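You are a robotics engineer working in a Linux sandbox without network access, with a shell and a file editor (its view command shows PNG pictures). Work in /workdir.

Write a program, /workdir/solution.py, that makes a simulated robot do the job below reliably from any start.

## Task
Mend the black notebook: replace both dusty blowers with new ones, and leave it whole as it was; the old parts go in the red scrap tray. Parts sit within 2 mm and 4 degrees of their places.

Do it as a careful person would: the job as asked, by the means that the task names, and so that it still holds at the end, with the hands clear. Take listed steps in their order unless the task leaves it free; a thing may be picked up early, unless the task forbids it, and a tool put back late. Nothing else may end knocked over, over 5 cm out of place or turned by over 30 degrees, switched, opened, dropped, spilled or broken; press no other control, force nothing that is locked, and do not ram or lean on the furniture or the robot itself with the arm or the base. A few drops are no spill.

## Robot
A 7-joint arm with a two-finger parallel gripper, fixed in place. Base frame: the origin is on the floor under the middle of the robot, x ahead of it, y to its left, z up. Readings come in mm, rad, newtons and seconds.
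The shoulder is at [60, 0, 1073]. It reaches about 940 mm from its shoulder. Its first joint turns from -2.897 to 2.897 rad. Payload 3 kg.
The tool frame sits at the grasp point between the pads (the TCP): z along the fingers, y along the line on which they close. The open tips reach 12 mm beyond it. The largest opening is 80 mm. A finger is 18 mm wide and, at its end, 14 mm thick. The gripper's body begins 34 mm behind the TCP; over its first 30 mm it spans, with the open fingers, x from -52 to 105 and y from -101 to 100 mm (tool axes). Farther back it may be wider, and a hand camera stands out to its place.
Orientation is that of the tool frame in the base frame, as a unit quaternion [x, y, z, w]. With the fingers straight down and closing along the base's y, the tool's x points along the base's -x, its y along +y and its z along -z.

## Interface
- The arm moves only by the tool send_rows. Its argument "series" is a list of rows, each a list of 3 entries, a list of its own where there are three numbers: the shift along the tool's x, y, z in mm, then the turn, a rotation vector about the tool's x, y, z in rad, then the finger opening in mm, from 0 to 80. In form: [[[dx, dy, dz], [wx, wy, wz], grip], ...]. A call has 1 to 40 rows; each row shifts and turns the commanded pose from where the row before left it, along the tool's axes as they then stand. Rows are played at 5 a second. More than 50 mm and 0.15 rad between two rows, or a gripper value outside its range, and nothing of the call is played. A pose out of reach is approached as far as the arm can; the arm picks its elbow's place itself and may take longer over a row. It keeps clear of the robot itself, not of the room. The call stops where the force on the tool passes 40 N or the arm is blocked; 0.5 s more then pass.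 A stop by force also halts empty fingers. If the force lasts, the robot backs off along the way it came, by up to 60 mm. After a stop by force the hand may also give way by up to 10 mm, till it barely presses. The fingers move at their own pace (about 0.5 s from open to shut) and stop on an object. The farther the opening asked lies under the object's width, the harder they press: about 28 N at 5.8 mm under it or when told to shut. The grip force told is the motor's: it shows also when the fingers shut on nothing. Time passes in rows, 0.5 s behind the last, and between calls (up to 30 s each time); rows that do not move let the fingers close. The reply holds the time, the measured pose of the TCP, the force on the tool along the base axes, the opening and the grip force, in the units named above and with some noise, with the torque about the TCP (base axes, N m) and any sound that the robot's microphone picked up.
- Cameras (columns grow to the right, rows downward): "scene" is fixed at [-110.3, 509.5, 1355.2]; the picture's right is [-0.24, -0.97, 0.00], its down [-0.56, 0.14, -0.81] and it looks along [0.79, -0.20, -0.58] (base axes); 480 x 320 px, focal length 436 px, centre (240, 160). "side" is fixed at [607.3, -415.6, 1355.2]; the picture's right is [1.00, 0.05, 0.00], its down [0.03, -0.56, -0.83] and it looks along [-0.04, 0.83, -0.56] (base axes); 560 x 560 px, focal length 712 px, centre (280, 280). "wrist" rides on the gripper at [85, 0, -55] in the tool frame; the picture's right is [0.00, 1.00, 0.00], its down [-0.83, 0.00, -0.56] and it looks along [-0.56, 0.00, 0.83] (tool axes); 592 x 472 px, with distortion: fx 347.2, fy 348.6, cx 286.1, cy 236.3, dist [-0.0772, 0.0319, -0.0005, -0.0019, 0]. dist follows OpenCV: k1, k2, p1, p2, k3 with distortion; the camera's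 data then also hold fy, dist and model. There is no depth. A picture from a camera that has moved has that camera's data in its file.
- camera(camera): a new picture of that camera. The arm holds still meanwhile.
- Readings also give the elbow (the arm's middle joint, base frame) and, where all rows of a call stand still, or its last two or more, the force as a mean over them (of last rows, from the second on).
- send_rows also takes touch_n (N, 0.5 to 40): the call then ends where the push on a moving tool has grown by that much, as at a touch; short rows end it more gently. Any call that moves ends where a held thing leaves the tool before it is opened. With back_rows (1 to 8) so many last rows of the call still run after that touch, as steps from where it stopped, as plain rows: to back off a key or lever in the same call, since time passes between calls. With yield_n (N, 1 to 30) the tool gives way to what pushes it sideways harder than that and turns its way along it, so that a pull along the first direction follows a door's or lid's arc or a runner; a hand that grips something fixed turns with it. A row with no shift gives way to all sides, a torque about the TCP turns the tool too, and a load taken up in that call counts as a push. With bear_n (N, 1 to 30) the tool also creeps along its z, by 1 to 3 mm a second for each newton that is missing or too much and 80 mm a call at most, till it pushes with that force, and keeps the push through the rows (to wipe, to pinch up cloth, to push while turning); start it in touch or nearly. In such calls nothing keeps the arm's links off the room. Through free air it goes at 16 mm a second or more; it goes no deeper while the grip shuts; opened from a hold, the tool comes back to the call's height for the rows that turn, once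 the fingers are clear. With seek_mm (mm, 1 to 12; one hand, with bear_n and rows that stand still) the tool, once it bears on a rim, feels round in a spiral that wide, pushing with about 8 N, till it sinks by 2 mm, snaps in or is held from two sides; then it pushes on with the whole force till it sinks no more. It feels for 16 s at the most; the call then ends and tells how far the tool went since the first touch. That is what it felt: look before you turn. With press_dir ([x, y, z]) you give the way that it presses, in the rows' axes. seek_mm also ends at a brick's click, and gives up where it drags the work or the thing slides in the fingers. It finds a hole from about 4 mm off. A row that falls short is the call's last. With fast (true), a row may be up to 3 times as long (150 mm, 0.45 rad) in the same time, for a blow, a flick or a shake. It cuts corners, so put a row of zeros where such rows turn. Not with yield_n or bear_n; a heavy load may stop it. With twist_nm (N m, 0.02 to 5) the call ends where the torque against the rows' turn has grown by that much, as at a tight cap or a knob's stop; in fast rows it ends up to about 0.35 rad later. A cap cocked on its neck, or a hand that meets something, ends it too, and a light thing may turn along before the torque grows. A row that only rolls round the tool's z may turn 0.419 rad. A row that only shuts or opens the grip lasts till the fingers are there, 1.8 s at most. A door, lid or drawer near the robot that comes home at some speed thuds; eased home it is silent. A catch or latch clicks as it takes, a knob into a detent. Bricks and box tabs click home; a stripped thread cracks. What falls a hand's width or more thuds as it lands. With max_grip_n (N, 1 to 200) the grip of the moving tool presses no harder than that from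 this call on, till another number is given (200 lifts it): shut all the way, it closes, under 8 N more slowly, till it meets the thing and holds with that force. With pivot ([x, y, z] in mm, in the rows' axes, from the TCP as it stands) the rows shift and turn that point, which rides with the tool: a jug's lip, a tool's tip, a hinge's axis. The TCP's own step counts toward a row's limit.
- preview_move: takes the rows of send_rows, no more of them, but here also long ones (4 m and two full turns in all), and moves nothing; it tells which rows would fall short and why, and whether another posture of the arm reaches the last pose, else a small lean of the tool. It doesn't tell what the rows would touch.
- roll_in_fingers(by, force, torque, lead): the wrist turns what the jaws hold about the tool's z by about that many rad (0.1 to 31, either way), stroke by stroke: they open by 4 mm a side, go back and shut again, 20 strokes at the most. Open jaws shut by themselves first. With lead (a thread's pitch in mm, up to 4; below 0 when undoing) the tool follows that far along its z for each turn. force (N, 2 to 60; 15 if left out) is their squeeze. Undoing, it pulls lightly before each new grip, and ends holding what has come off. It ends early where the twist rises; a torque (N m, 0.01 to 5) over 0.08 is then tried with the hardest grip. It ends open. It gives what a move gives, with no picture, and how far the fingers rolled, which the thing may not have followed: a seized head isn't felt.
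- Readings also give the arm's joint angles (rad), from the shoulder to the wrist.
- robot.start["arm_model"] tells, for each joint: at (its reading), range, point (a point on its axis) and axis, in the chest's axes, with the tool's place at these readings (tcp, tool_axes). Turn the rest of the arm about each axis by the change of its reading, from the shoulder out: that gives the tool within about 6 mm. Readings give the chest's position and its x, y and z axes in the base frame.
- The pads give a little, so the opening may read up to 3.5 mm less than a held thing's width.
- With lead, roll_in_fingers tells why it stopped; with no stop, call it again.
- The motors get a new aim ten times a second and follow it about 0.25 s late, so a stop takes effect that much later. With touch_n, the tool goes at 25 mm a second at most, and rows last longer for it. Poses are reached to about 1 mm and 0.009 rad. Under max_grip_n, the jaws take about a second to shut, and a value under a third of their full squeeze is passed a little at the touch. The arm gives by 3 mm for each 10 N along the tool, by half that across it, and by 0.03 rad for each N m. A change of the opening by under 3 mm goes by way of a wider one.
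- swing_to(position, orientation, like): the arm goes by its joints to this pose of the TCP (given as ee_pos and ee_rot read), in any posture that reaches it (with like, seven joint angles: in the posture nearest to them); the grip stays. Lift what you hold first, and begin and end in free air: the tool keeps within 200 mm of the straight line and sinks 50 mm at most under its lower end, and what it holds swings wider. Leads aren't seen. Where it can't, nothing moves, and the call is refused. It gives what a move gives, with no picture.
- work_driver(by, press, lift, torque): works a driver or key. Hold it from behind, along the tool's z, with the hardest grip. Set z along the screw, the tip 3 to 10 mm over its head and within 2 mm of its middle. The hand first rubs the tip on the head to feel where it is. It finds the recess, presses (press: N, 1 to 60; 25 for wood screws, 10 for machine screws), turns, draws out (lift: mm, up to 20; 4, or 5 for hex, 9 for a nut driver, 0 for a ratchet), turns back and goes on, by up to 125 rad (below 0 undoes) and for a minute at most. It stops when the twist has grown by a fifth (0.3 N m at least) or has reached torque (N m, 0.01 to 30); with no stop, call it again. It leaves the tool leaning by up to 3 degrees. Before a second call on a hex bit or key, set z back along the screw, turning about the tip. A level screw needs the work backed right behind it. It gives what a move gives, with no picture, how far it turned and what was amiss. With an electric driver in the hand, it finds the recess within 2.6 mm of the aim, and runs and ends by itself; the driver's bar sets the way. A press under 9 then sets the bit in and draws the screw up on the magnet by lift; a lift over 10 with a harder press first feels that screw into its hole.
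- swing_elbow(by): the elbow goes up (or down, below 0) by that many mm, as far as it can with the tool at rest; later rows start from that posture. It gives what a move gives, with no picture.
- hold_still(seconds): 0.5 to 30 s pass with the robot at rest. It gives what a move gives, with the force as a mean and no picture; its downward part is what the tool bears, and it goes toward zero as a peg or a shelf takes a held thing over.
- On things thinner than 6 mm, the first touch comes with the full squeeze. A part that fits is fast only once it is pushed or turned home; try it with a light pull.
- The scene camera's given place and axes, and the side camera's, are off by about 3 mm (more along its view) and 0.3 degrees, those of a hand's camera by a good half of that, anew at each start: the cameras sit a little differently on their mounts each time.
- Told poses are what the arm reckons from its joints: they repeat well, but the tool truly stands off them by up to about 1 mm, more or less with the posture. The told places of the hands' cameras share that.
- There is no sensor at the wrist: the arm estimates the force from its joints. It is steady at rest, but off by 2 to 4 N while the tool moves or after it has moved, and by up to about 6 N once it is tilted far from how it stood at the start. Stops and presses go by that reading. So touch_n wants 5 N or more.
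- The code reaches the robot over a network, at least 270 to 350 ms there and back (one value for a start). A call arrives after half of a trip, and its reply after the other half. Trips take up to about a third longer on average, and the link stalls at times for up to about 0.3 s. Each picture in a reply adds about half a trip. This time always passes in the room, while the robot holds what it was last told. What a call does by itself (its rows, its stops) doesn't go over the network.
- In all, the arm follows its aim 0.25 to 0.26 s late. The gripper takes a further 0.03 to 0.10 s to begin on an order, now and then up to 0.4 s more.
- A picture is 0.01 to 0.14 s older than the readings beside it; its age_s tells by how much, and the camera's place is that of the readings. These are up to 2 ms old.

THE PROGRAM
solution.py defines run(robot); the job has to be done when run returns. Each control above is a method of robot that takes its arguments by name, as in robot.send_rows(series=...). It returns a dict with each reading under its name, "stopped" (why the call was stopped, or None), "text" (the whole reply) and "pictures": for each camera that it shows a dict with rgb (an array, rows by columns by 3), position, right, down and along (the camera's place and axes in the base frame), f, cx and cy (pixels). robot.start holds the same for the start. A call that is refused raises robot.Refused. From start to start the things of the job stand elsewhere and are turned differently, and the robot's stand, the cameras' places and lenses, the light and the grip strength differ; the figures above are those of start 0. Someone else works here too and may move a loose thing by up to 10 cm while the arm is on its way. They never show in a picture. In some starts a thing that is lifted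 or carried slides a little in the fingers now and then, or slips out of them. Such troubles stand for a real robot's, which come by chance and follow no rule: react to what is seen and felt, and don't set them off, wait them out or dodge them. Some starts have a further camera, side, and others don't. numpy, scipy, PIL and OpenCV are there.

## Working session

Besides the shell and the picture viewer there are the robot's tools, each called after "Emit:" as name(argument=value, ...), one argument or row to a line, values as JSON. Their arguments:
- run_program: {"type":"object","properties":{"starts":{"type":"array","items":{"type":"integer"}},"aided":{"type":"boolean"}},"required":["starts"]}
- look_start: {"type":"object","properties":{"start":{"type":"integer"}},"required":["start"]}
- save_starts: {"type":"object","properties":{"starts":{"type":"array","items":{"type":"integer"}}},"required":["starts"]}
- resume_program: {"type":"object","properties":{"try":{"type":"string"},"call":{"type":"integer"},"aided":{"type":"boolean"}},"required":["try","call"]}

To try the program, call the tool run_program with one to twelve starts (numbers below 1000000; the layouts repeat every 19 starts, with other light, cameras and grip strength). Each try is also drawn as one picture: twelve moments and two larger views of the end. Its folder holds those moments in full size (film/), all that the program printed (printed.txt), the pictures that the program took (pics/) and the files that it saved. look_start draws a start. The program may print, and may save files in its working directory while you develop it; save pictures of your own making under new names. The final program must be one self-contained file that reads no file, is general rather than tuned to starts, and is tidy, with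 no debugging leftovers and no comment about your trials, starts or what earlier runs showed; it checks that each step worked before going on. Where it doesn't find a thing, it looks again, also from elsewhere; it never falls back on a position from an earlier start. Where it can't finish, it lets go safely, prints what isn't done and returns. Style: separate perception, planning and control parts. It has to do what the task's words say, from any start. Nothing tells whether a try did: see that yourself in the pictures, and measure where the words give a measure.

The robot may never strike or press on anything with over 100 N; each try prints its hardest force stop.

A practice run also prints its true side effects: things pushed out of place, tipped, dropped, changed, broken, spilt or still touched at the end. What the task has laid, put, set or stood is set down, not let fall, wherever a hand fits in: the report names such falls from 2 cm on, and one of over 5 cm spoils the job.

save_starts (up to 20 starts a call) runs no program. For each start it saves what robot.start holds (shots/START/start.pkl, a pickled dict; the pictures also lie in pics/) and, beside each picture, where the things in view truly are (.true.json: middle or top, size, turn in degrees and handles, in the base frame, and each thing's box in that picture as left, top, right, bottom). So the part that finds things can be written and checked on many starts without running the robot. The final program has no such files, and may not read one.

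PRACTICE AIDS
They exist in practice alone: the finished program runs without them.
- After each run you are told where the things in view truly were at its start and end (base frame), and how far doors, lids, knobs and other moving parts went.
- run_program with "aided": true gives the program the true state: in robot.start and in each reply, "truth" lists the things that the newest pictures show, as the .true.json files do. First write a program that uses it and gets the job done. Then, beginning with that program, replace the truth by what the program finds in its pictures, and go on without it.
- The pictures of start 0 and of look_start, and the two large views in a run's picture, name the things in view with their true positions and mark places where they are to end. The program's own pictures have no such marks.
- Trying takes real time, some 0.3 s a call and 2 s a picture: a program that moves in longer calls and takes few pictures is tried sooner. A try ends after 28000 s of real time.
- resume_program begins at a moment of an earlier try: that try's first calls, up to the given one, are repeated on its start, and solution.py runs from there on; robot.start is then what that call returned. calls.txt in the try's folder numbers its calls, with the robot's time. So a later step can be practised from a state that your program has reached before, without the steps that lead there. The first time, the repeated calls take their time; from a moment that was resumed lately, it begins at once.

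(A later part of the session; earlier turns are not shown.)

```bash
mkdir -p /workdir/dev; cd /workdir; cat > dev/base.py <<'EOF'
import numpy as np, cv2, pickle
from scipy.spatial.transform import Rotation as Rot

def rz(a): return Rot.from_euler('z',a).as_matrix()
def down(yaw, pitch=0.0):
    # tool x along heading yaw, z down
    x=np.array([np.cos(yaw),np.sin(yaw),0.]); z=np.array([0,0,-1.])
    return np.column_stack([x,np.cross(z,x),z])@Rot.from_euler('y',pitch).as_matrix()
class Arm:
    def __init__(s,robot):
        s.r=robot; s.take(robot.start); s.grip=80.; s.n=0
    def take(s,rep):
        s.rep=rep; s.p=np.array(rep['ee_pos'],float); s.R=Rot.from_quat(rep['ee_rot']).as_matrix()
        return rep
    def rows(s,p,R,step=40,turn=0.13,grip=None):
        g=s.grip if grip is None else grip
        rv=Rot.from_matrix(s.R.T@R).as_rotvec(); d=np.array(p,float)-s.p
        n=int(max(1,np.ceil(np.linalg.norm(d)/step),np.ceil(np.linalg.norm(rv)/turn)))
        out=[];Rc=s.R
        for i in range(n):
            out.append([(Rc.T@d/n).tolist(),(rv/n).tolist(),g]); Rc=Rc@Rot.from_rotvec(rv/n).as_matrix()
        return out
    def go(s,p,R=None,step=40,grip=None,**k):
        R=s.R if R is None else R
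        if grip is not None: s.grip=grip
        rows=s.rows(p,R,step)
        while rows:
            rep=s.take(s.r.send_rows(series=rows[:40],**k)); rows=rows[40:]
            if rep['stopped']: break
        print('go',np.round(p,1),'->',s.p,'ang %.4f'%np.linalg.norm(Rot.from_matrix(s.R.T@R).as_rotvec()),rep['stopped'],rep['contact_force'],rep['grip_width'],rep['gripper_force'],rep['joint angles'],list(rep.get('pictures',{})))
        return rep
    def setgrip(s,g,n=4,**k):
        s.grip=g
        rep=s.take(s.r.send_rows(series=[[[0,0,0],[0,0,0],g]]*n,**k)); print(rep['text']); return rep
    def look(s,name,cam='wrist'):
        rep=s.r.camera(camera=cam)
        pickle.dump(rep,open(name+'.pkl','wb'))
        if 'truth' in rep:
            for t in rep['truth']: print('   ',t)
        return rep
EOF
cat > dev/e1.py <<'EOF'
def run(robot):
    a=Arm(robot)
    print(robot.start['truth'])
    O=np.array([180,545,0.])
    W=lambda x,y,z:O+[x,y,z]
    a.go(W(0,-60,1020),down(-np.pi/2))
    print(a.rep['text'])
    a.look('a')
    a.go(W(0,60,1010),down(-np.pi/2,-0.25)); a.look('b')
    a.go(W(-90,110,990),down(-np.pi/2,-0.25)); a.look('c')
    a.go(W(100,110,990),down(-np.pi/2,-0.25)); a.look('d')
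    a.go(W(0,-30,900),down(-np.pi/2)); a.look('e')
    a.go(W(0,-30,900),down(np.pi)); a.look('f')
    a.go(W(0,0,820),down(np.pi)); a.look('g')
    a.go(W(240,30,850),down(np.pi)); a.look('h')
    a.go(W(240,60,790),down(np.pi)); a.look('i')
    a.go(W(240,60,790),down(-np.pi/2)); a.look('j')
    a.go(W(-200,-60,950),down(-np.pi/2)); a.look('k')
    a.look('l','scene');a.look('m','side')
EOF
cat dev/base.py dev/e1.py > solution.py
```

```text
(no output)
```

Emit:
run_program(
  starts=[4],
  aided=true,
)

```text
start 4: the program ran to its end; ended at 34 s after 24 calls; force stops 0; side effects: none; picture: runs/002_start4/film.png
truly, at the start (base frame, mm): new blower middle [420.0, 605.0, 744.0], turned 0.0 degrees; new blower middle [520.0, 605.0, 744.0], turned 0.0 degrees; bottom cover middle [180.0, 545.0, 765.0], turned 0.0 degrees; scrap top [470.0, 470.0, 738.0], turned 0.0 degrees; red scrap tray middle [470.0, 470.0, 746.0], turned 0.0 degrees; blue work board middle [295.0, 535.0, 729.0], turned 0.0 degrees; black notebook middle [180.0, 548.0, 748.0], turned 0.0 degrees
truly, at the end (base frame, mm): bottom cover middle [180.0, 545.0, 765.0], turned 0.0 degrees; scrap top [470.0, 470.0, 738.0], turned 0.0 degrees; black notebook middle [180.0, 548.0, 748.0], turned 0.0 degrees; blue work board middle [295.0, 535.0, 729.0], turned 0.0 degrees; notebook leaflet middle [180.0, 800.0, 857.0], turned 0.0 degrees
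truly, parts that move: laptop lid turns from 0 (shut) to 130 (open) degrees: -0 at the start, -0 to -0 on the way, -0 at the end; fan rotor turns from 0 (shut) to 360 (open) degrees: -0 at the start, -0 to -0 on the way, -0 at the end
, 'tilt': 0, 'foot_top_z': [739.0, 750.0]}
    {'name': 'new blower', 'centre': [520.0, 605.0, 744.0], 'size': [54.0, 54.0, 11.0], 'yaw': 0.0, 'tilt': 0, 'foot_top_z': [739.0, 750.0]}
    {'name': 'bottom cover', 'centre': [180.0, 545.0, 765.0], 'size': [283.0, 193.0, 13.0], 'yaw': 0.0, 'tilt': 0, 'foot_top_z': [759.0, 772.0]}
    {'name': 'scrap', 'top': [470.0, 470.0, 738.0], 'size': [184.0, 119.0], 'yaw': 0.0}
    {'name': 'black notebook', 'centre': [180.0, 548.0, 748.0], 'size': [290.0, 206.0, 28.0], 'yaw': 0.0, 'tilt': 0, 'foot_top_z': [734.0, 762.0]}
    {'name': 'blue work board', 'centre': [295.0, 535.0, 729.0], 'size': [580.0, 290.0, 19.0], 'yaw': 0.0, 'tilt': 0, 'foot_top_z': [720.0, 739.0]}
    {'name': 'notebook leaflet', 'centre': [180.0, 800.0, 857.0], 'size': [420.0, 193.0, 265.0], 'yaw': 0.0, 'tilt': 0, 'foot_top_z': [724.0, 989.0]}
    {'name': 'new blower', 'centre': [420.0, 605.0, 744.0], 'size': [54.0, 54.0, 11.0], 'yaw': 0.0, 'tilt': 0, 'foot_top_z': [739.0, 750.0]}
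    {'name': 'new blower', 'centre': [520.0, 605.0, 744.0], 'size': [54.0, 54.0, 11.0], 'yaw': 0.0, 'tilt': 0, 'foot_top_z': [739.0, 750.0]}
    {'name': 'bottom cover', 'centre': [180.0, 545.0, 765.0], 'size': [283.0, 193.0, 13.0], 'yaw': 0.0, 'tilt': 0, 'foot_top_z': [759.0, 772.0]}
    {'name': 'scrap', 'top': [470.0, 470.0, 738.0], 'size': [184.0, 119.0], 'yaw': 0.0}
    {'name': 'black notebook', 'centre': [180.0, 548.0, 748.0], 'size': [290.0, 206.0, 28.0], 'yaw': 0.0, 'tilt': 0, 'foot_top_z': [734.0, 762.0]}
    {'name': 'blue work board', 'centre': [295.0, 535.0, 729.0], 'size': [580.0, 290.0, 19.0], 'yaw': 0.0, 'tilt': 0, 'foot_top_z': [720.0, 739.0]}
    {'name': 'notebook leaflet', 'centre': [180.0, 800.0, 857.0], 'size': [420.0, 193.0, 265.0], 'yaw': 0.0, 'tilt': 0, 'foot_top_z': [724.0, 989.0]}
    {'name': 'bottom cover', 'centre': [180.0, 545.0, 765.0], 'size': [283.0, 193.0, 13.0], 'yaw': 0.0, 'tilt': 0, 'foot_top_z': [759.0, 772.0]}
    {'name': 'scrap', 'top': [470.0, 470.0, 738.0], 'size': [184.0, 119.0], 'yaw': 0.0}
    {'name': 'black notebook', 'centre': [180.0, 548.0, 748.0], 'size': [290.0, 206.0, 28.0], 'yaw': 0.0, 'tilt': 0, 'foot_top_z': [734.0, 762.0]}
    {'name': 'blue work board', 'centre': [295.0, 535.0, 729.0], 'size': [580.0, 290.0, 19.0], 'yaw': 0.0, 'tilt': 0, 'foot_top_z': [720.0, 739.0]}
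    {'name': 'notebook leaflet', 'centre': [180.0, 800.0, 857.0], 'size': [420.0, 193.0, 265.0], 'yaw': 0.0, 'tilt': 0, 'foot_top_z': [724.0, 989.0]}
```

```bash
cd /workdir; ls runs/002_start4 runs/002_start4/pics; grep -v "^    {" runs/002_start4/printed.txt | cut -c1-300 | tail -n +2; cat runs/002_start4/calls.txt | cut -c1-200| head -8
```

```text
runs/002_start4:
a.pkl
b.pkl
c.pkl
calls.txt
d.pkl
e.pkl
f.pkl
film
film.png
g.pkl
h.pkl
i.pkl
j.pkl
k.pkl
l.pkl
m.pkl
pics
printed.txt
solution.py

runs/002_start4/pics:
000_scene.json
000_scene.png
000_side.json
000_side.png
000_wrist.json
000_wrist.png
002_wrist.json
002_wrist.png
005_wrist.json
005_wrist.png
007_wrist.json
007_wrist.png
010_wrist.json
010_wrist.png
012_wrist.json
012_wrist.png
015_wrist.json
015_wrist.png
017_wrist.json
017_wrist.png
019_wrist.json
019_wrist.png
022_wrist.json
022_wrist.png
025_wrist.json
025_wrist.png
027_wrist.json
027_wrist.png
028_scene.json
028_scene.png
029_side.json
029_side.png
go [ 180.  485. 1020.] -> [ 179.3  485.6 1020.3] ang 0.0063 None [-0.9, 0.3, 0.8] 79.9 0.0 [1.084, -0.084, 0.246, 2.302, 0.019, 0.922, -0.253] []
clock: 3.3
ee_pos: [179.3, 485.6, 1020.3]
ee_rot: [-0.707, 0.707, -0.003, 0.001]
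contact_force: [-0.9, 0.3, 0.8]
moment: [0.18, -0.14, -0.11]
grip_width: 79.9
gripper_force: 0.0
joint angles: [1.084, -0.084, 0.246, 2.302, 0.019, 0.922, -0.253]
elbow: [67.0, 57.0, 1395.1]
joints allow a turn about the tool's z of: [2.269, -3.316]
chest position: [0.0, 0.1, 1073.0]
chest axes: [[1.0, 0.0, 0.0], [0.0, 1.0, -0.0001], [0.0, 0.0001, 1.0]]
go [ 180.  605. 1010.] -> [ 180.1  604.5 1010. ] ang 0.0076 None [-0.2, 0.1, 0.6] 79.9 0.1 [1.094, 0.171, 0.278, 2.098, 0.014, 0.641, -0.213] []
go [ 90. 655. 990.] -> [ 90.2 654.7 990.6] ang 0.0054 None [-0.4, 1.6, 0.5] 79.9 0.1 [1.281, 0.304, 0.255, 1.972, -0.103, 0.62, 0.017] []
go [280. 655. 990.] -> [278.9 655.8 990.1] ang 0.0051 None [-1.1, 0.2, -0.8] 79.9 0.1 [1.026, 0.412, 0.232, 1.805, -0.012, 0.702, -0.339] []
go [180. 515. 900.] -> [179.9 515.6 900.2] ang 0.0063 None [-0.6, 1.2, 1.5] 79.9 0.0 [1.087, 0.211, 0.251, 2.299, -0.087, 0.634, -0.164] []
go [180. 515. 900.] -> [180.6 515.  899.4] ang 0.0045 None [-0.7, 0.9, 1.2] 79.9 0.0 [1.302, 0.208, 0.038, 2.293, -0.012, 0.646, 1.349] []
go [180. 545. 820.] -> [180.6 545.3 820.2] ang 0.0028 None [0.0, 0.4, 0.1] 79.9 0.1 [1.312, 0.447, 0.038, 2.187, -0.035, 0.506, 1.379] []
go [420. 575. 850.] -> [419.5 574.7 849.7] ang 0.0060 None [-1.0, 0.1, 0.6] 79.9 0.1 [1.007, 0.668, 0.005, 1.688, 0.0, 0.789, 1.009] []
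go [420. 605. 790.] -> [420.  605.  789.5] ang 0.0072 None [-0.8, 0.1, -0.3] 79.9 0.0 [1.031, 0.852, 0.003, 1.534, -0.007, 0.754, 1.045] []
go [420. 605. 790.] -> [420.6 605.4 790.8] ang 0.0104 None [-1.7, -0.2, 1.2] 79.9 0.1 [0.787, 0.883, 0.298, 1.518, -0.332, 0.791, -0.361] []
go [-20. 485. 950.] -> [-20.4 486.  950.2] ang 0.0101 None [-1.4, 0.6, 1.1] 79.9 0.0 [1.037, 0.014, 0.698, 2.402, -0.019, 0.724, 0.185] []
1 3.3 s send_rows
2 3.6 s camera
3 5.3 s send_rows
4 5.6 s camera
5 7.3 s send_rows
6 7.6 s camera
7 10.5 s send_rows
8 10.9 s camera
```

```bash
cd /workdir; cat > dev/mont.py <<'EOF'
import sys,pickle,cv2,numpy as np
def load(f):
    if f.endswith('.pkl'):
        r=pickle.load(open(f,'rb')); p=list(r['pictures'].values())[0]; return p['rgb'][:,:,::-1].copy()
    return cv2.imread(f)
out,cols,scale,gamma=sys.argv[1],int(sys.argv[2]),float(sys.argv[3]),float(sys.argv[4])
ims=[]
for f in sys.argv[5:]:
    im=load(f); im=(255*(im/255.)**gamma).astype(np.uint8)
    im=cv2.resize(im,None,fx=scale,fy=scale,interpolation=cv2.INTER_CUBIC if scale>1 else cv2.INTER_AREA)
    cv2.putText(im,f.split('/')[-1][:-4],(5,20),0,.6,(0,255,255),2); ims.append(im)
h=max(i.shape[0] for i in ims); w=max(i.shape[1] for i in ims)
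ims=[np.pad(i,((0,h-i.shape[0]),(0,w-i.shape[1]),(0,0))) for i in ims]
while len(ims)%cols: ims.append(np.zeros_like(ims[0]))
cv2.imwrite(out,np.vstack([np.hstack(ims[r:r+cols]) for r in range(0,len(ims),cols)]))
EOF
R=runs/002_start4; python3 - <<'EOF'
import pickle,cv2,numpy as np
ims=[]
for n in 'cd':
    im=pickle.load(open(f'/workdir/runs/002_start4/{n}.pkl','rb'))['pictures']['wrist']['rgb'][::-1,::-1,::-1]
    ims.append(cv2.resize(im,None,fx=1.6,fy=1.6,interpolation=cv2.INTER_CUBIC))
cv2.imwrite('/tmp/a.png',np.hstack(ims))
EOF
python3 dev/mont.py /tmp/b.png 3 1 0.7 $R/{e,f,g,i,j,k}.pkl
```

```text
(no output)
```

View /tmp/a.png

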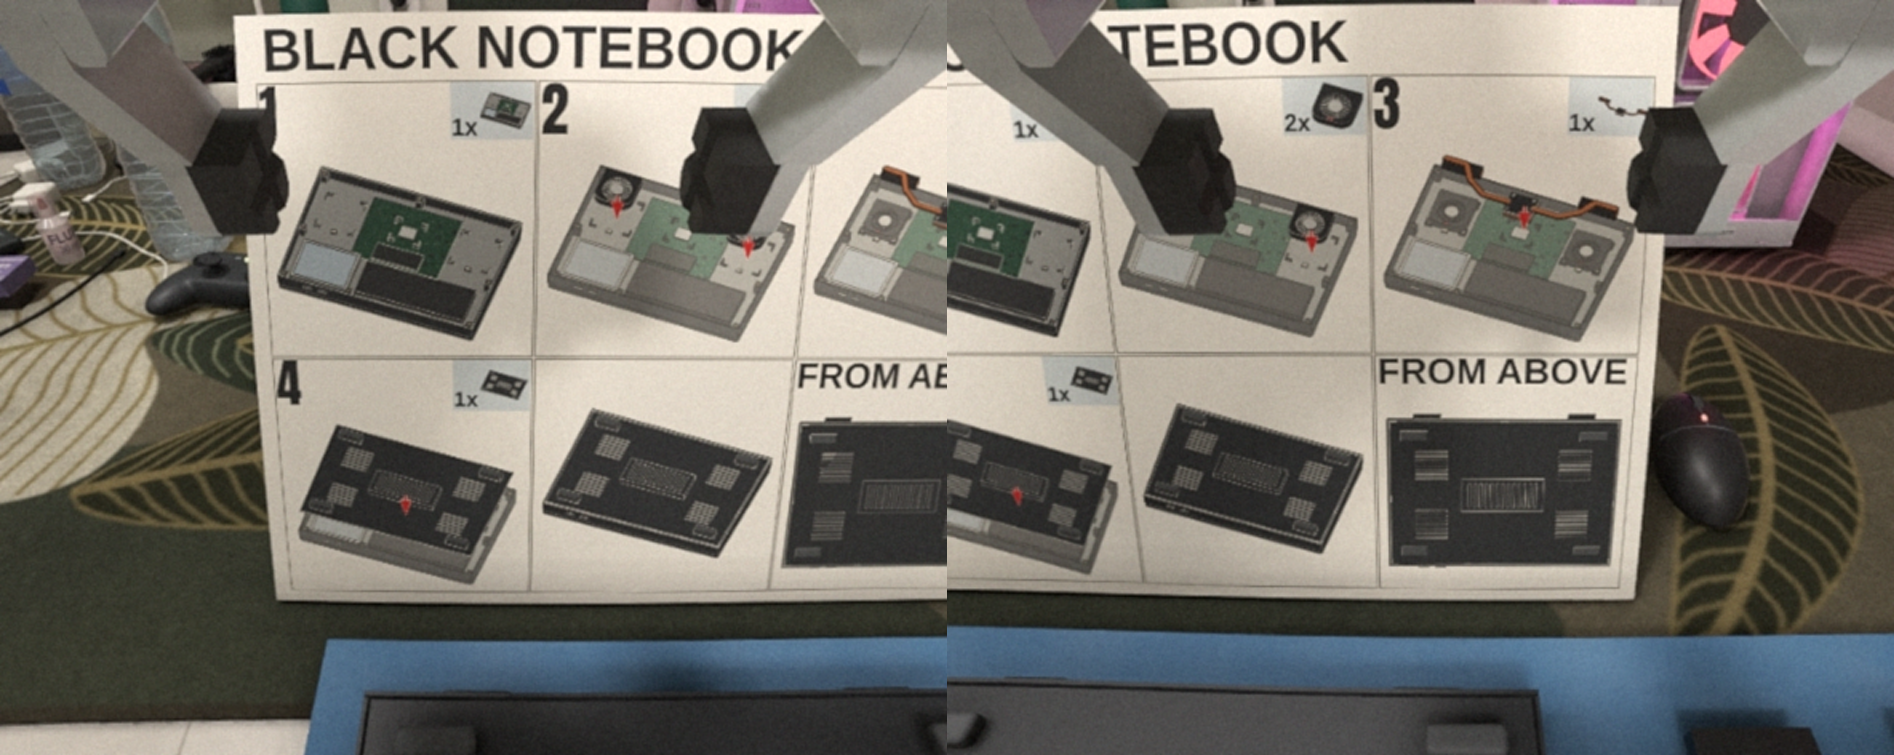

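View /tmp/b.png

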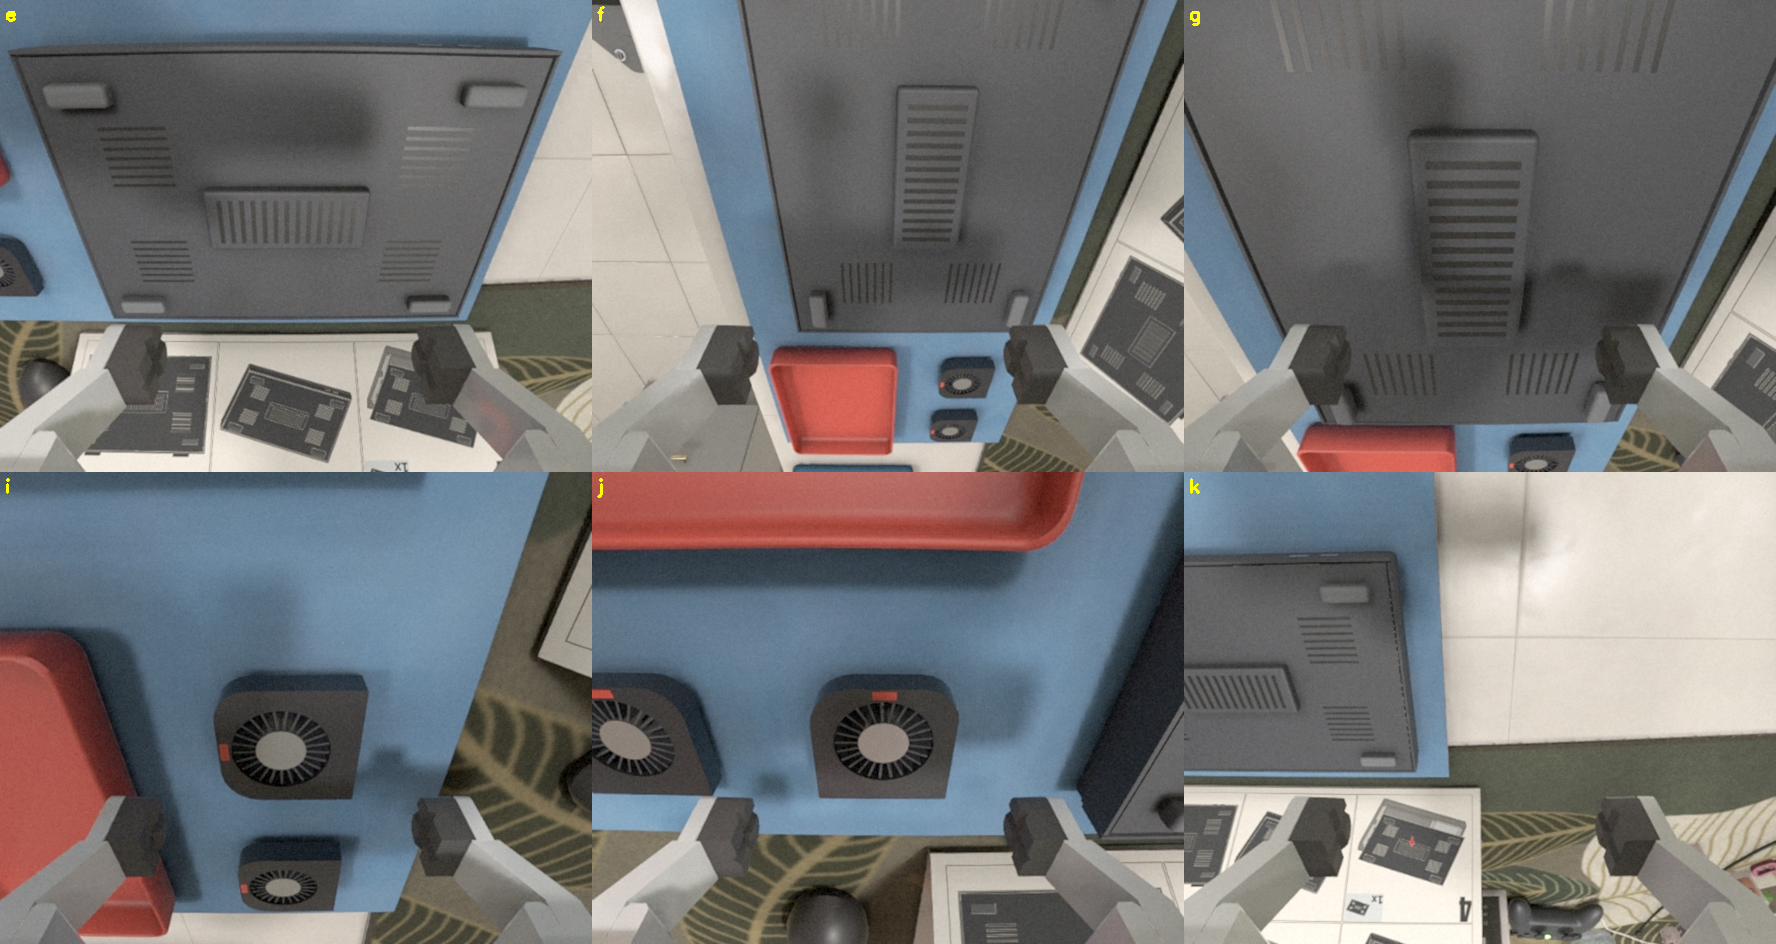

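```bash
cd /workdir; cat > dev/vis.py <<'EOF'
import pickle,cv2,numpy as np,json
def pic(f,cam=None):
    if f.endswith('.png'):
        p=json.load(open(f[:-4]+'.json')); p={k:(np.array(v) if isinstance(v,list) else v) for k,v in p.items()}
        p['rgb']=cv2.imread(f)[:,:,::-1].copy(); return p
    r=pickle.load(open(f,'rb')); return r['pictures'][cam] if cam else list(r['pictures'].values())[0]
def project(p,P):
    d=np.asarray(P,float)-p['position']
    z=d@p['along']; x=d@p['right']/z; y=d@p['down']/z
    if 'dist' in p:
        k1,k2,p1,p2,k3=p['dist']; r2=x*x+y*y; s=1+r2*(k1+r2*(k2+r2*k3))
        x,y=x*s+2*p1*x*y+p2*(r2+2*x*x),y*s+p1*(r2+2*y*y)+2*p2*x*y
    u=np.stack([p['f']*x+p['cx'],p.get('fy',p['f'])*y+p['cy']],-1)
    u[z<=0]=-1e4
    return u
def ray(p,uv):
    K=np.array([[p['f'],0,p['cx']],[0,p.get('fy',p['f']),p['cy']],[0,0,1]])
    xy=cv2.undistortPoints(np.array(uv,float).reshape(-1,1,2),K,np.array(p.get('dist',np.zeros(5)),float)).reshape(-1,2)
    return xy[:,:1]*p['right']+xy[:,1:]*p['down']+p['along']
def onplane(p,uv,z):
    d=ray(p,uv); return p['position']+d*((z-p['position'][2])/d[:,2:])
def tri(obs):
    A=np.zeros((3,3));b=np.zeros(3)
    for p,uv in obs:
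        d=ray(p,uv)[0]; d/=np.linalg.norm(d); M=np.eye(3)-np.outer(d,d); A+=M; b+=M@p['position']
    return np.linalg.solve(A,b)
def ortho(p,O,yaw,z,xr,yr,s,gamma=0.6,grid=10):
    xs=np.arange(xr[0],xr[1],1/s); ys=np.arange(yr[1],yr[0],-1/s)
    X,Y=np.meshgrid(xs,ys); c,sn=np.cos(yaw),np.sin(yaw)
    P=np.stack([O[0]+c*X-sn*Y,O[1]+sn*X+c*Y,np.full_like(X,z)],-1)
    u=project(p,P).astype(np.float32)
    im=cv2.remap(p['rgb'][:,:,::-1],u[...,0],u[...,1],cv2.INTER_CUBIC)
    im=(255*(im/255.)**gamma).astype(np.uint8)
    if grid:
        for x in range(int(np.ceil(xr[0]/grid))*grid,int(xr[1]),grid):
            for y in range(int(np.ceil(yr[0]/grid))*grid,int(yr[1])+1,grid):
                cv2.circle(im,(int(round((x-xr[0])*s)),int(round((yr[1]-y)*s))),1,(0,255,255) if x%50 or y%50 else (0,0,255),-1)
            if x%(2*grid)==0: cv2.putText(im,str(x),(int((x-xr[0])*s)-10,12),0,.4,(0,255,0),1)
        for y in range(int(np.ceil(yr[0]/grid))*grid,int(yr[1]),grid):
            if y%(2*grid)==0: cv2.putText(im,str(y),(0,int((yr[1]-y)*s)+4),0,.4,(0,255,0),1)
    return im
EOF
cat > dev/e2.py <<'EOF'
def run(robot):
    a=Arm(robot)
    O=np.array([180,545,0.])
    W=lambda x,y,z:O+[x,y,z]
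    H=down(np.pi)
    a.go(W(0,0,900),H,grip=60)
    a.go(W(0,0,790),H); a.look('a')
    a.go(W(0,0,770),H,touch_n=6)
    z=a.p[2]
    a.go(W(0,0,z+1.5),H)
    a.setgrip(0); a.look('b')
    a.go(W(0,0,z+8),H,step=2); print(a.rep['text'])
    a.go(W(0,0,840),H,step=10); print(a.rep['text']); a.look('c'); a.look('c2','scene')
    print(robot.hold_still(seconds=1)['text'])
    a.go(W(-330,-20,840),H,step=25); a.look('d')
    a.go(W(-330,-20,760),H,step=20)
    a.go(W(-330,-20,730),H,touch_n=6); print(a.rep['text'])
    a.setgrip(60); a.look('e')
    a.go(W(-330,-20,860),H); a.look('f')
    S=down(-np.pi/2)
    a.go(W(0,-10,900),S,grip=80); a.look('g')
    a.go(W(0,50,830),S); a.look('h')
    a.go(W(-95,50,810),S); a.look('i')
    a.go(W(95,50,810),S); a.look('j')
    a.go(W(95,40,810),H); a.look('k')
    a.go(W(0,50,810),H); a.look('l')
    a.go(W(-95,40,810),H); a.look('m')
    a.go(W(30,30,900),H); a.look('n')
    a.look('o','scene')
EOF
cat dev/base.py dev/e2.py > solution.py
python3 - <<'EOF'
import sys; sys.path.insert(0,'/workdir/dev')
from vis import *
R='/workdir/runs/002_start4/'
cv2.imwrite('/tmp/a.png',np.hstack([ortho(pic(R+n+'.pkl'),(180,545),0,762,(-160,160),(-110,115),3) for n in 'ef']))
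EOF
```

```text
(no output)
```

View /tmp/a.png

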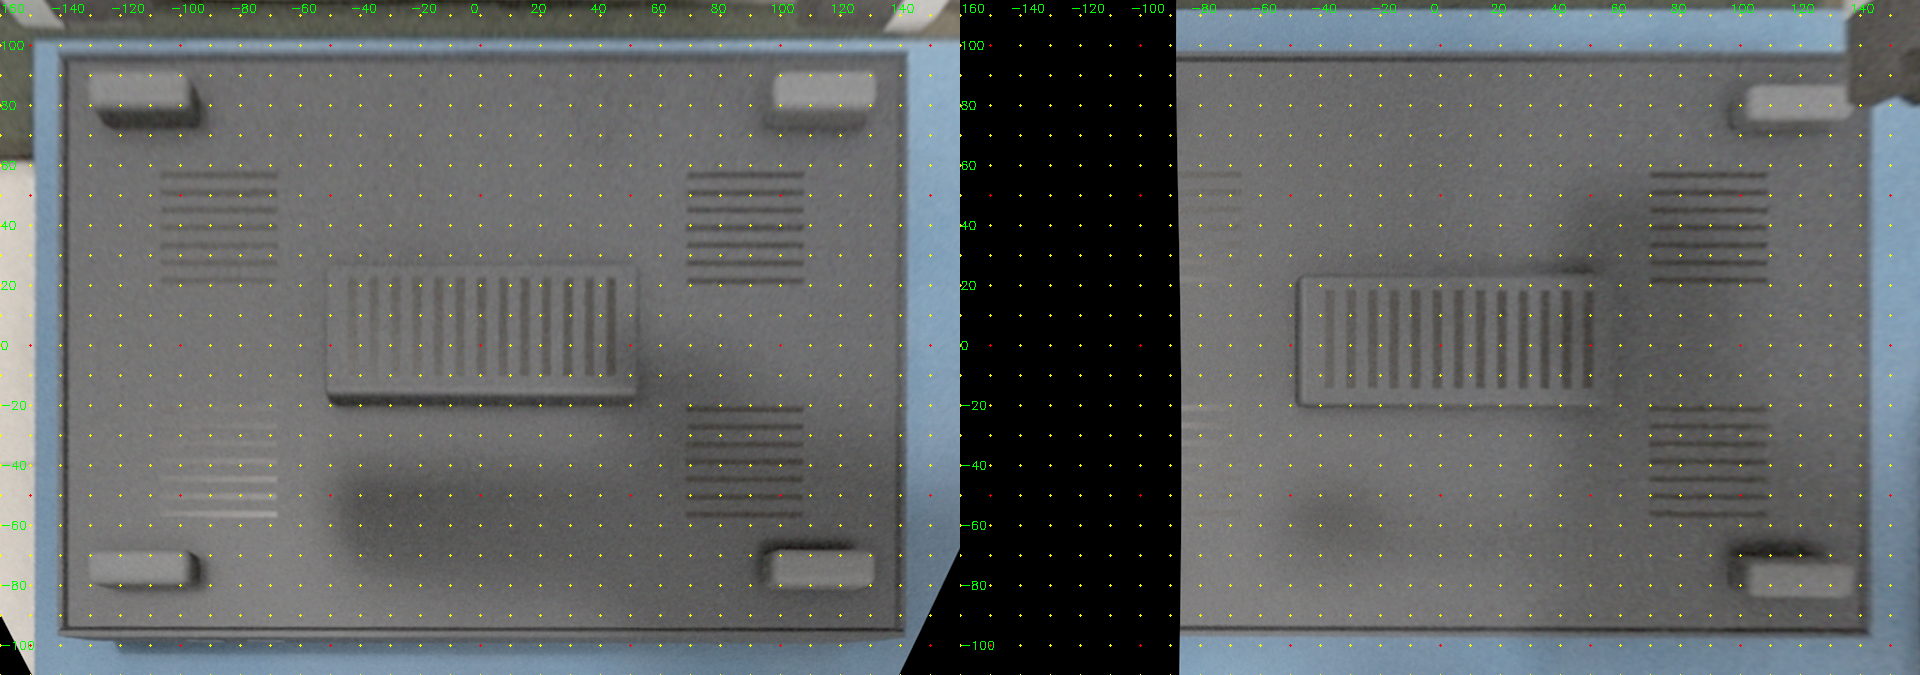

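Emit:
run_program(
  starts=[4],
  aided=true,
)

```text
start 4: the program ran to its end; ended at 50 s after 37 calls; force stops 0; side effects: none; picture: runs/003_start4/film.png
truly, at the start (base frame, mm): new blower middle [420.0, 605.0, 744.0], turned 0.0 degrees; new blower middle [520.0, 605.0, 744.0], turned 0.0 degrees; bottom cover middle [180.0, 545.0, 765.0], turned 0.0 degrees; scrap top [470.0, 470.0, 738.0], turned 0.0 degrees; red scrap tray middle [470.0, 470.0, 746.0], turned 0.0 degrees; blue work board middle [295.0, 535.0, 729.0], turned 0.0 degrees; black notebook middle [180.0, 548.0, 748.0], turned 0.0 degrees
truly, at the end (base frame, mm): new blower middle [420.0, 605.0, 744.0], turned 0.0 degrees; new blower middle [520.0, 605.0, 744.0], turned 0.0 degrees; heat pipe middle [180.0, 601.0, 751.0], turned 0.0 degrees; bottom cover middle [-151.0, 525.0, 726.0], turned 0.0 degrees; dusty blower middle [82.0, 587.0, 750.0], turned 0.0 degrees; dusty blower middle [278.0, 587.0, 750.0], turned 0.0 degrees; scrap top [470.0, 470.0, 738.0], turned 0.0 degrees; black notebook middle [180.0, 548.0, 748.0], turned 0.0 degrees; blue work board middle [295.0, 535.0, 729.0], turned 0.0 degrees; notebook leaflet middle [180.0, 800.0, 857.0], turned 0.0 degrees; red scrap tray middle [470.0, 470.0, 746.0], turned 0.0 degrees; computer mouse middle [459.0, 804.0, 741.0], turned -4.0 degrees; memory module middle [185.0, 994.0, 916.0], turned 2.0 degrees; laptop lid middle [113.0, 993.0, 899.0], turned to -0.0 degrees (shut 0.0, open 130.0); laptop middle [113.0, 997.0, 913.0], turned 2.0 degrees
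truly, parts that move: laptop lid turns from 0 (shut) to 130 (open) degrees: -0 at the start, -0 to -0 on the way, -0 at the end
centre': [113.0, 993.0, 899.0], 'handles': [[117.0, 880.0, 899.0]], 'moves': 'turns', 'axis': [1.0, 0.03, 0.0], 'pivot': [110.0, 1109.0, 905.0], 'now': -0.0, 'shut_open': [0.0, 130.0]}
    {'name': 'laptop', 'centre': [113.0, 997.0, 913.0], 'size': [326.0, 233.0, 20.0], 'yaw': 2.0, 'tilt': 0, 'foot_top_z': [903.0, 923.0]}
    {'name': 'new blower', 'centre': [420.0, 605.0, 744.0], 'size': [54.0, 54.0, 11.0], 'yaw': 0.0, 'tilt': 0, 'foot_top_z': [739.0, 750.0]}
    {'name': 'new blower', 'centre': [520.0, 605.0, 744.0], 'size': [54.0, 54.0, 11.0], 'yaw': 0.0, 'tilt': 0, 'foot_top_z': [739.0, 750.0]}
    {'name': 'heat pipe', 'centre': [180.0, 601.0, 751.0], 'size': [253.0, 62.0, 14.0], 'yaw': 0.0, 'tilt': 0, 'foot_top_z': [744.0, 758.0]}
    {'name': 'bottom cover', 'centre': [-151.0, 525.0, 726.0], 'size': [283.0, 193.0, 13.0], 'yaw': 0.0, 'tilt': 0, 'foot_top_z': [720.0, 733.0]}
    {'name': 'dusty blower', 'centre': [82.0, 587.0, 750.0], 'size': [54.0, 54.0, 11.0], 'yaw': 0.0, 'tilt': 0, 'foot_top_z': [744.0, 755.0]}
    {'name': 'dusty blower', 'centre': [278.0, 587.0, 750.0], 'size': [54.0, 54.0, 11.0], 'yaw': 0.0, 'tilt': 0, 'foot_top_z': [744.0, 755.0]}
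    {'name': 'scrap', 'top': [470.0, 470.0, 738.0], 'size': [184.0, 119.0], 'yaw': 0.0}
    {'name': 'black notebook', 'centre': [180.0, 548.0, 748.0], 'size': [290.0, 206.0, 28.0], 'yaw': 0.0, 'tilt': 0, 'foot_top_z': [734.0, 762.0]}
    {'name': 'blue work board', 'centre': [295.0, 535.0, 729.0], 'size': [580.0, 290.0, 19.0], 'yaw': 0.0, 'tilt': 0, 'foot_top_z': [720.0, 739.0]}
    {'name': 'notebook leaflet', 'centre': [180.0, 800.0, 857.0], 'size': [420.0, 193.0, 265.0], 'yaw': 0.0, 'tilt': 0, 'foot_top_z': [724.0, 989.0]}
    {'name': 'red scrap tray', 'centre': [470.0, 470.0, 746.0], 'size': [190.0, 125.0, 24.0], 'yaw': 0.0, 'tilt': 0, 'foot_top_z': [734.0, 758.0]}
    {'name': 'computer mouse', 'centre': [459.0, 804.0, 741.0], 'size': [60.0, 103.0, 35.0], 'yaw': -4.0, 'tilt': 0, 'foot_top_z': [724.0, 759.0]}
    {'name': 'memory module', 'centre': [185.0, 994.0, 916.0], 'size': [68.0, 30.0, 4.0], 'yaw': 2.0, 'tilt': 0, 'foot_top_z': [914.0, 918.0]}
    {'name': 'laptop lid', 'centre': [113.0, 993.0, 899.0], 'handles': [[117.0, 880.0, 899.0]], 'moves': 'turns', 'axis': [1.0, 0.03, 0.0], 'pivot': [110.0, 1109.0, 905.0], 'now': -0.0, 'shut_open': [0.0, 130.0]}
    {'name': 'laptop', 'centre': [113.0, 997.0, 913.0], 'size': [326.0, 233.0, 20.0], 'yaw': 2.0, 'tilt': 0, 'foot_top_z': [903.0, 923.0]}
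```

```bash
cd /workdir; R=runs/003_start4; grep -v "^    {" $R/printed.txt | grep -v "^chest\|^elbow\|^joint\|^ee_rot\|^clock" | cut -c1-130 | head -60; python3 dev/mont.py /tmp/b.png 3 1 0.7 $R/{b,g,h,i,j,k,l,m,n}.pkl; sed -i "s/            for t in rep\['truth'\]: print('   ',t)/            pass/" dev/base.py
```

```text
go [180. 545. 900.] -> [179.1 545.8 899.4] ang 0.0045 None [-1.9, 0.1, 1.0] 59.9 0.0 [1.112, 0.286, 0.244, 2.185, -0.113, 0.682, 1
go [180. 545. 790.] -> [179.9 545.3 789.8] ang 0.0072 None [-1.3, 1.4, 1.4] 59.9 0.0 [1.147, 0.529, 0.188, 2.168, -0.201, 0.459, 1
go [180. 545. 770.] -> [180.2 544.  773.8] ang 0.0049 stopped in row 1: the force on the tool changed by as much as was asked; the
go [180.  545.  775.3] -> [179.8 545.2 775. ] ang 0.0060 None [-0.3, 1.0, 0.2] 59.9 0.0 [1.173, 0.564, 0.164, 2.157, -0.223, 0.433
ee_pos: [179.7, 544.8, 775.0]
contact_force: [-1.3, 1.1, -0.5]
mean force: [-0.55, 0.18, 0.1]
moment: [0.51, 0.04, -0.11]
grip_width: 43.7
gripper_force: 21.0
go [180.  545.  781.8] -> [180.2 546.1 781.6] ang 0.0089 None [-1.2, 1.3, -0.8] 43.7 21.3 [1.152, 0.552, 0.182, 2.161, -0.204, 0.4
ee_pos: [180.2, 546.1, 781.6]
contact_force: [-1.2, 1.3, -0.8]
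moment: [-0.11, -0.05, -0.07]
grip_width: 43.7
gripper_force: 21.3
heard: pop
go [180. 545. 840.] -> [179.7 544.  839.6] ang 0.0060 None [-0.6, 0.0, -1.3] 43.7 21.2 [1.133, 0.41, 0.213, 2.194, -0.171, 0.552, 
ee_pos: [179.7, 544.0, 839.6]
contact_force: [-0.6, 0.0, -1.3]
moment: [0.07, -0.14, -0.12]
grip_width: 43.7
gripper_force: 21.2
ee_pos: [179.6, 544.1, 840.1]
contact_force: [-0.7, 0.5, -1.0]
mean force: [-0.74, 0.36, -0.84]
moment: [-0.05, -0.11, -0.13]
grip_width: 43.7
gripper_force: 21.1
go [-150.  525.  840.] -> [-149.   526.1  840.5] ang 0.0063 None [-0.5, 0.5, -1.2] 43.7 20.6 [1.796, 0.424, 0.15, 2.157, -0.11, 0.
go [-150.  525.  760.] -> [-149.8  525.3  760.6] ang 0.0040 None [-1.1, -0.4, -0.8] 43.7 21.1 [2.072, 0.609, -0.106, 2.122, 0.147,
go [-150.  525.  730.] -> [-151.   524.5  736.1] ang 0.0020 stopped in row 1: the force on the tool changed by as much as was aske
ee_pos: [-151.0, 524.5, 736.1]
contact_force: [-0.6, -0.2, 0.9]
moment: [0.29, -0.29, 0.05]
grip_width: 43.7
gripper_force: 20.9
stopped in row 1: the force on the tool changed by as much as was asked; the commanded pose now lies on the row's line, as far alo
ee_pos: [-151.0, 524.4, 736.0]
contact_force: [-1.0, 0.3, 0.4]
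mean force: [-1.25, 0.26, 0.53]
moment: [0.21, -0.16, -0.07]
grip_width: 59.7
gripper_force: 0.1
go [-150.  525.  860.] -> [-149.2  525.2  859.8] ang 0.0020 None [-1.5, 0.3, 0.9] 59.7 0.0 [2.159, 0.382, -0.204, 2.168, 0.131, 0.
go [180. 535. 900.] -> [179.1 535.  900.2] ang 0.0091 None [-1.4, 0.3, 0.6] 79.9 0.0 [1.496, 0.257, -0.143, 2.218, 0.061, 0.679, -
go [180. 595. 830.] -> [180.6 596.3 830.5] ang 0.0072 None [-1.7, 1.8, 1.0] 79.9 0.1 [1.508, 0.536, -0.138, 1.997, 0.119, 0.613, -
go [ 85. 595. 810.] -> [ 85.8 594.3 810.1] ang 0.0058 None [-1.0, 1.5, 0.2] 79.9 0.1 [1.656, 0.552, -0.126, 2.04, 0.112, 0.557, -0
go [275. 595. 810.] -> [273.6 595.4 808.5] ang 0.0104 None [-1.8, 2.1, 0.3] 79.9 0.0 [1.363, 0.641, -0.143, 1.88, 0.159, 0.637, -0
go [275. 585. 810.] -> [275.5 585.1 809.9] ang 0.0092 None [-0.5, 0.6, 1.1] 79.9 0.1 [1.644, 0.67, -0.438, 1.909, 0.433, 0.658, 0.
go [180. 595. 810.] -> [179.7 594.4 810.3] ang 0.0045 None [-2.0, -0.1, 0.8] 79.9 0.1 [1.805, 0.627, -0.433, 1.983, 0.435, 0.618, 
go [ 85. 585. 810.] -> [ 85.4 584.6 810.2] ang 0.0020 None [-0.3, 0.9, 0.6] 79.9 0.1 [1.946, 0.572, -0.407, 2.066, 0.405, 0.574, 1
go [210. 575. 900.] -> [210.6 575.1 900. ] ang 0.0035 None [-0.6, 1.1, 0.6] 79.9 0.1 [1.827, 0.421, -0.532, 2.039, 0.309, 0.761, 1
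```

View /tmp/b.png

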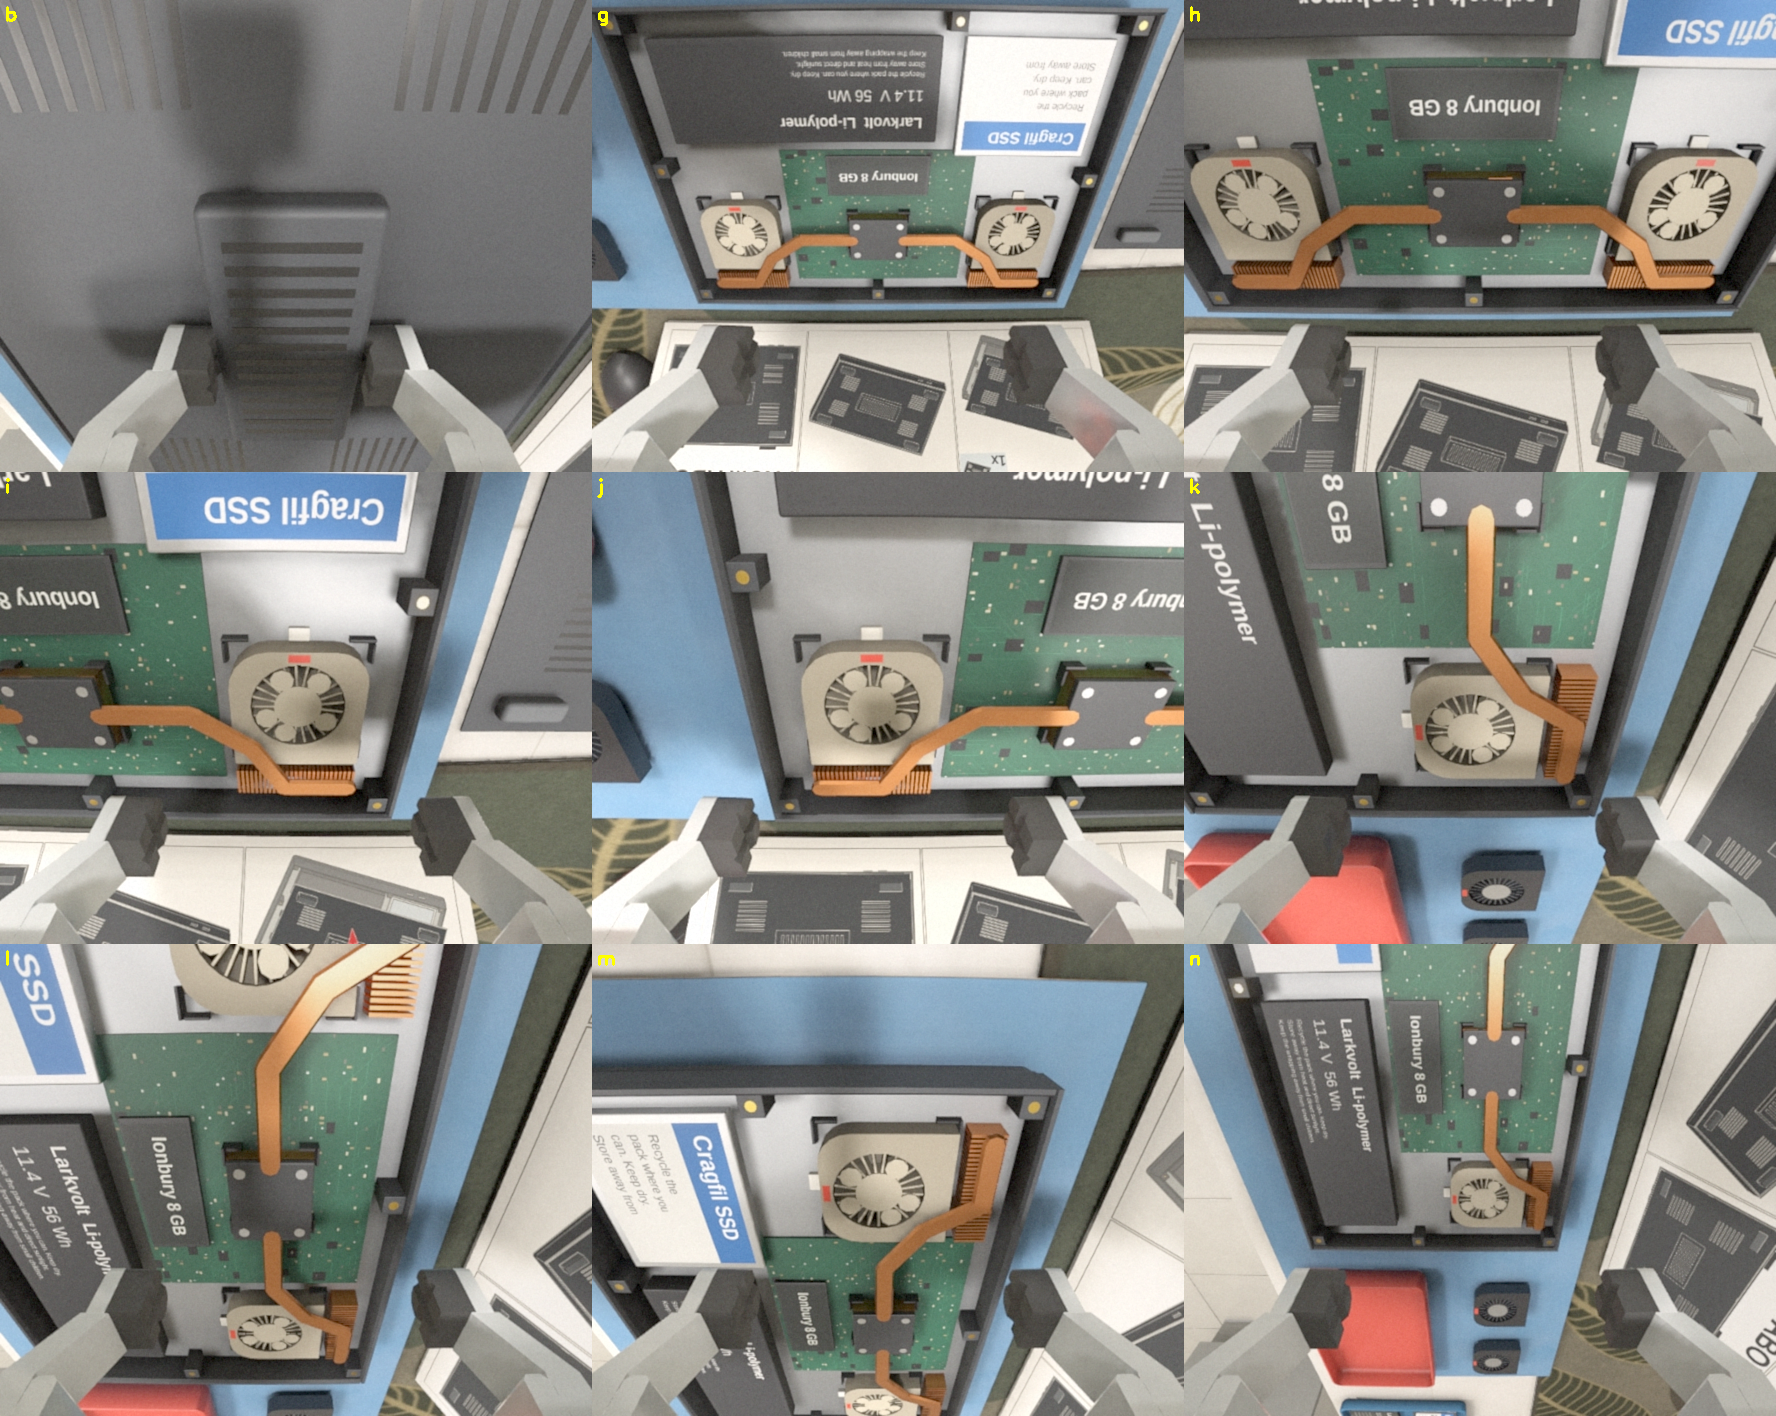

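```bash
cd /workdir; grep "^stopped\|heard" runs/003_start4/printed.txt; python3 - <<'EOF'
import sys; sys.path.insert(0,'/workdir/dev')
from vis import *
R='/workdir/runs/003_start4/'
O=(180,545)
a=ortho(pic(R+'g.pkl'),O,0,762,(-155,155),(-110,110),3,0.7)
b=ortho(pic(R+'g.pkl'),O,0,745,(-155,155),(-110,110),3,0.7)
c=ortho(pic(R+'i.pkl'),O,0,755,(-155,0),(-5,105),6,0.7)
d=ortho(pic(R+'j.pkl'),O,0,755,(0,155),(-5,105),6,0.7)
cv2.imwrite('/tmp/a.png',np.vstack([np.hstack([a,b]),np.hstack([c,d])]))
EOF
```

```text
heard: pop
stopped in row 1: the force on the tool changed by as much as was asked; the commanded pose now lies on the row's line, as far along as the tool got
```

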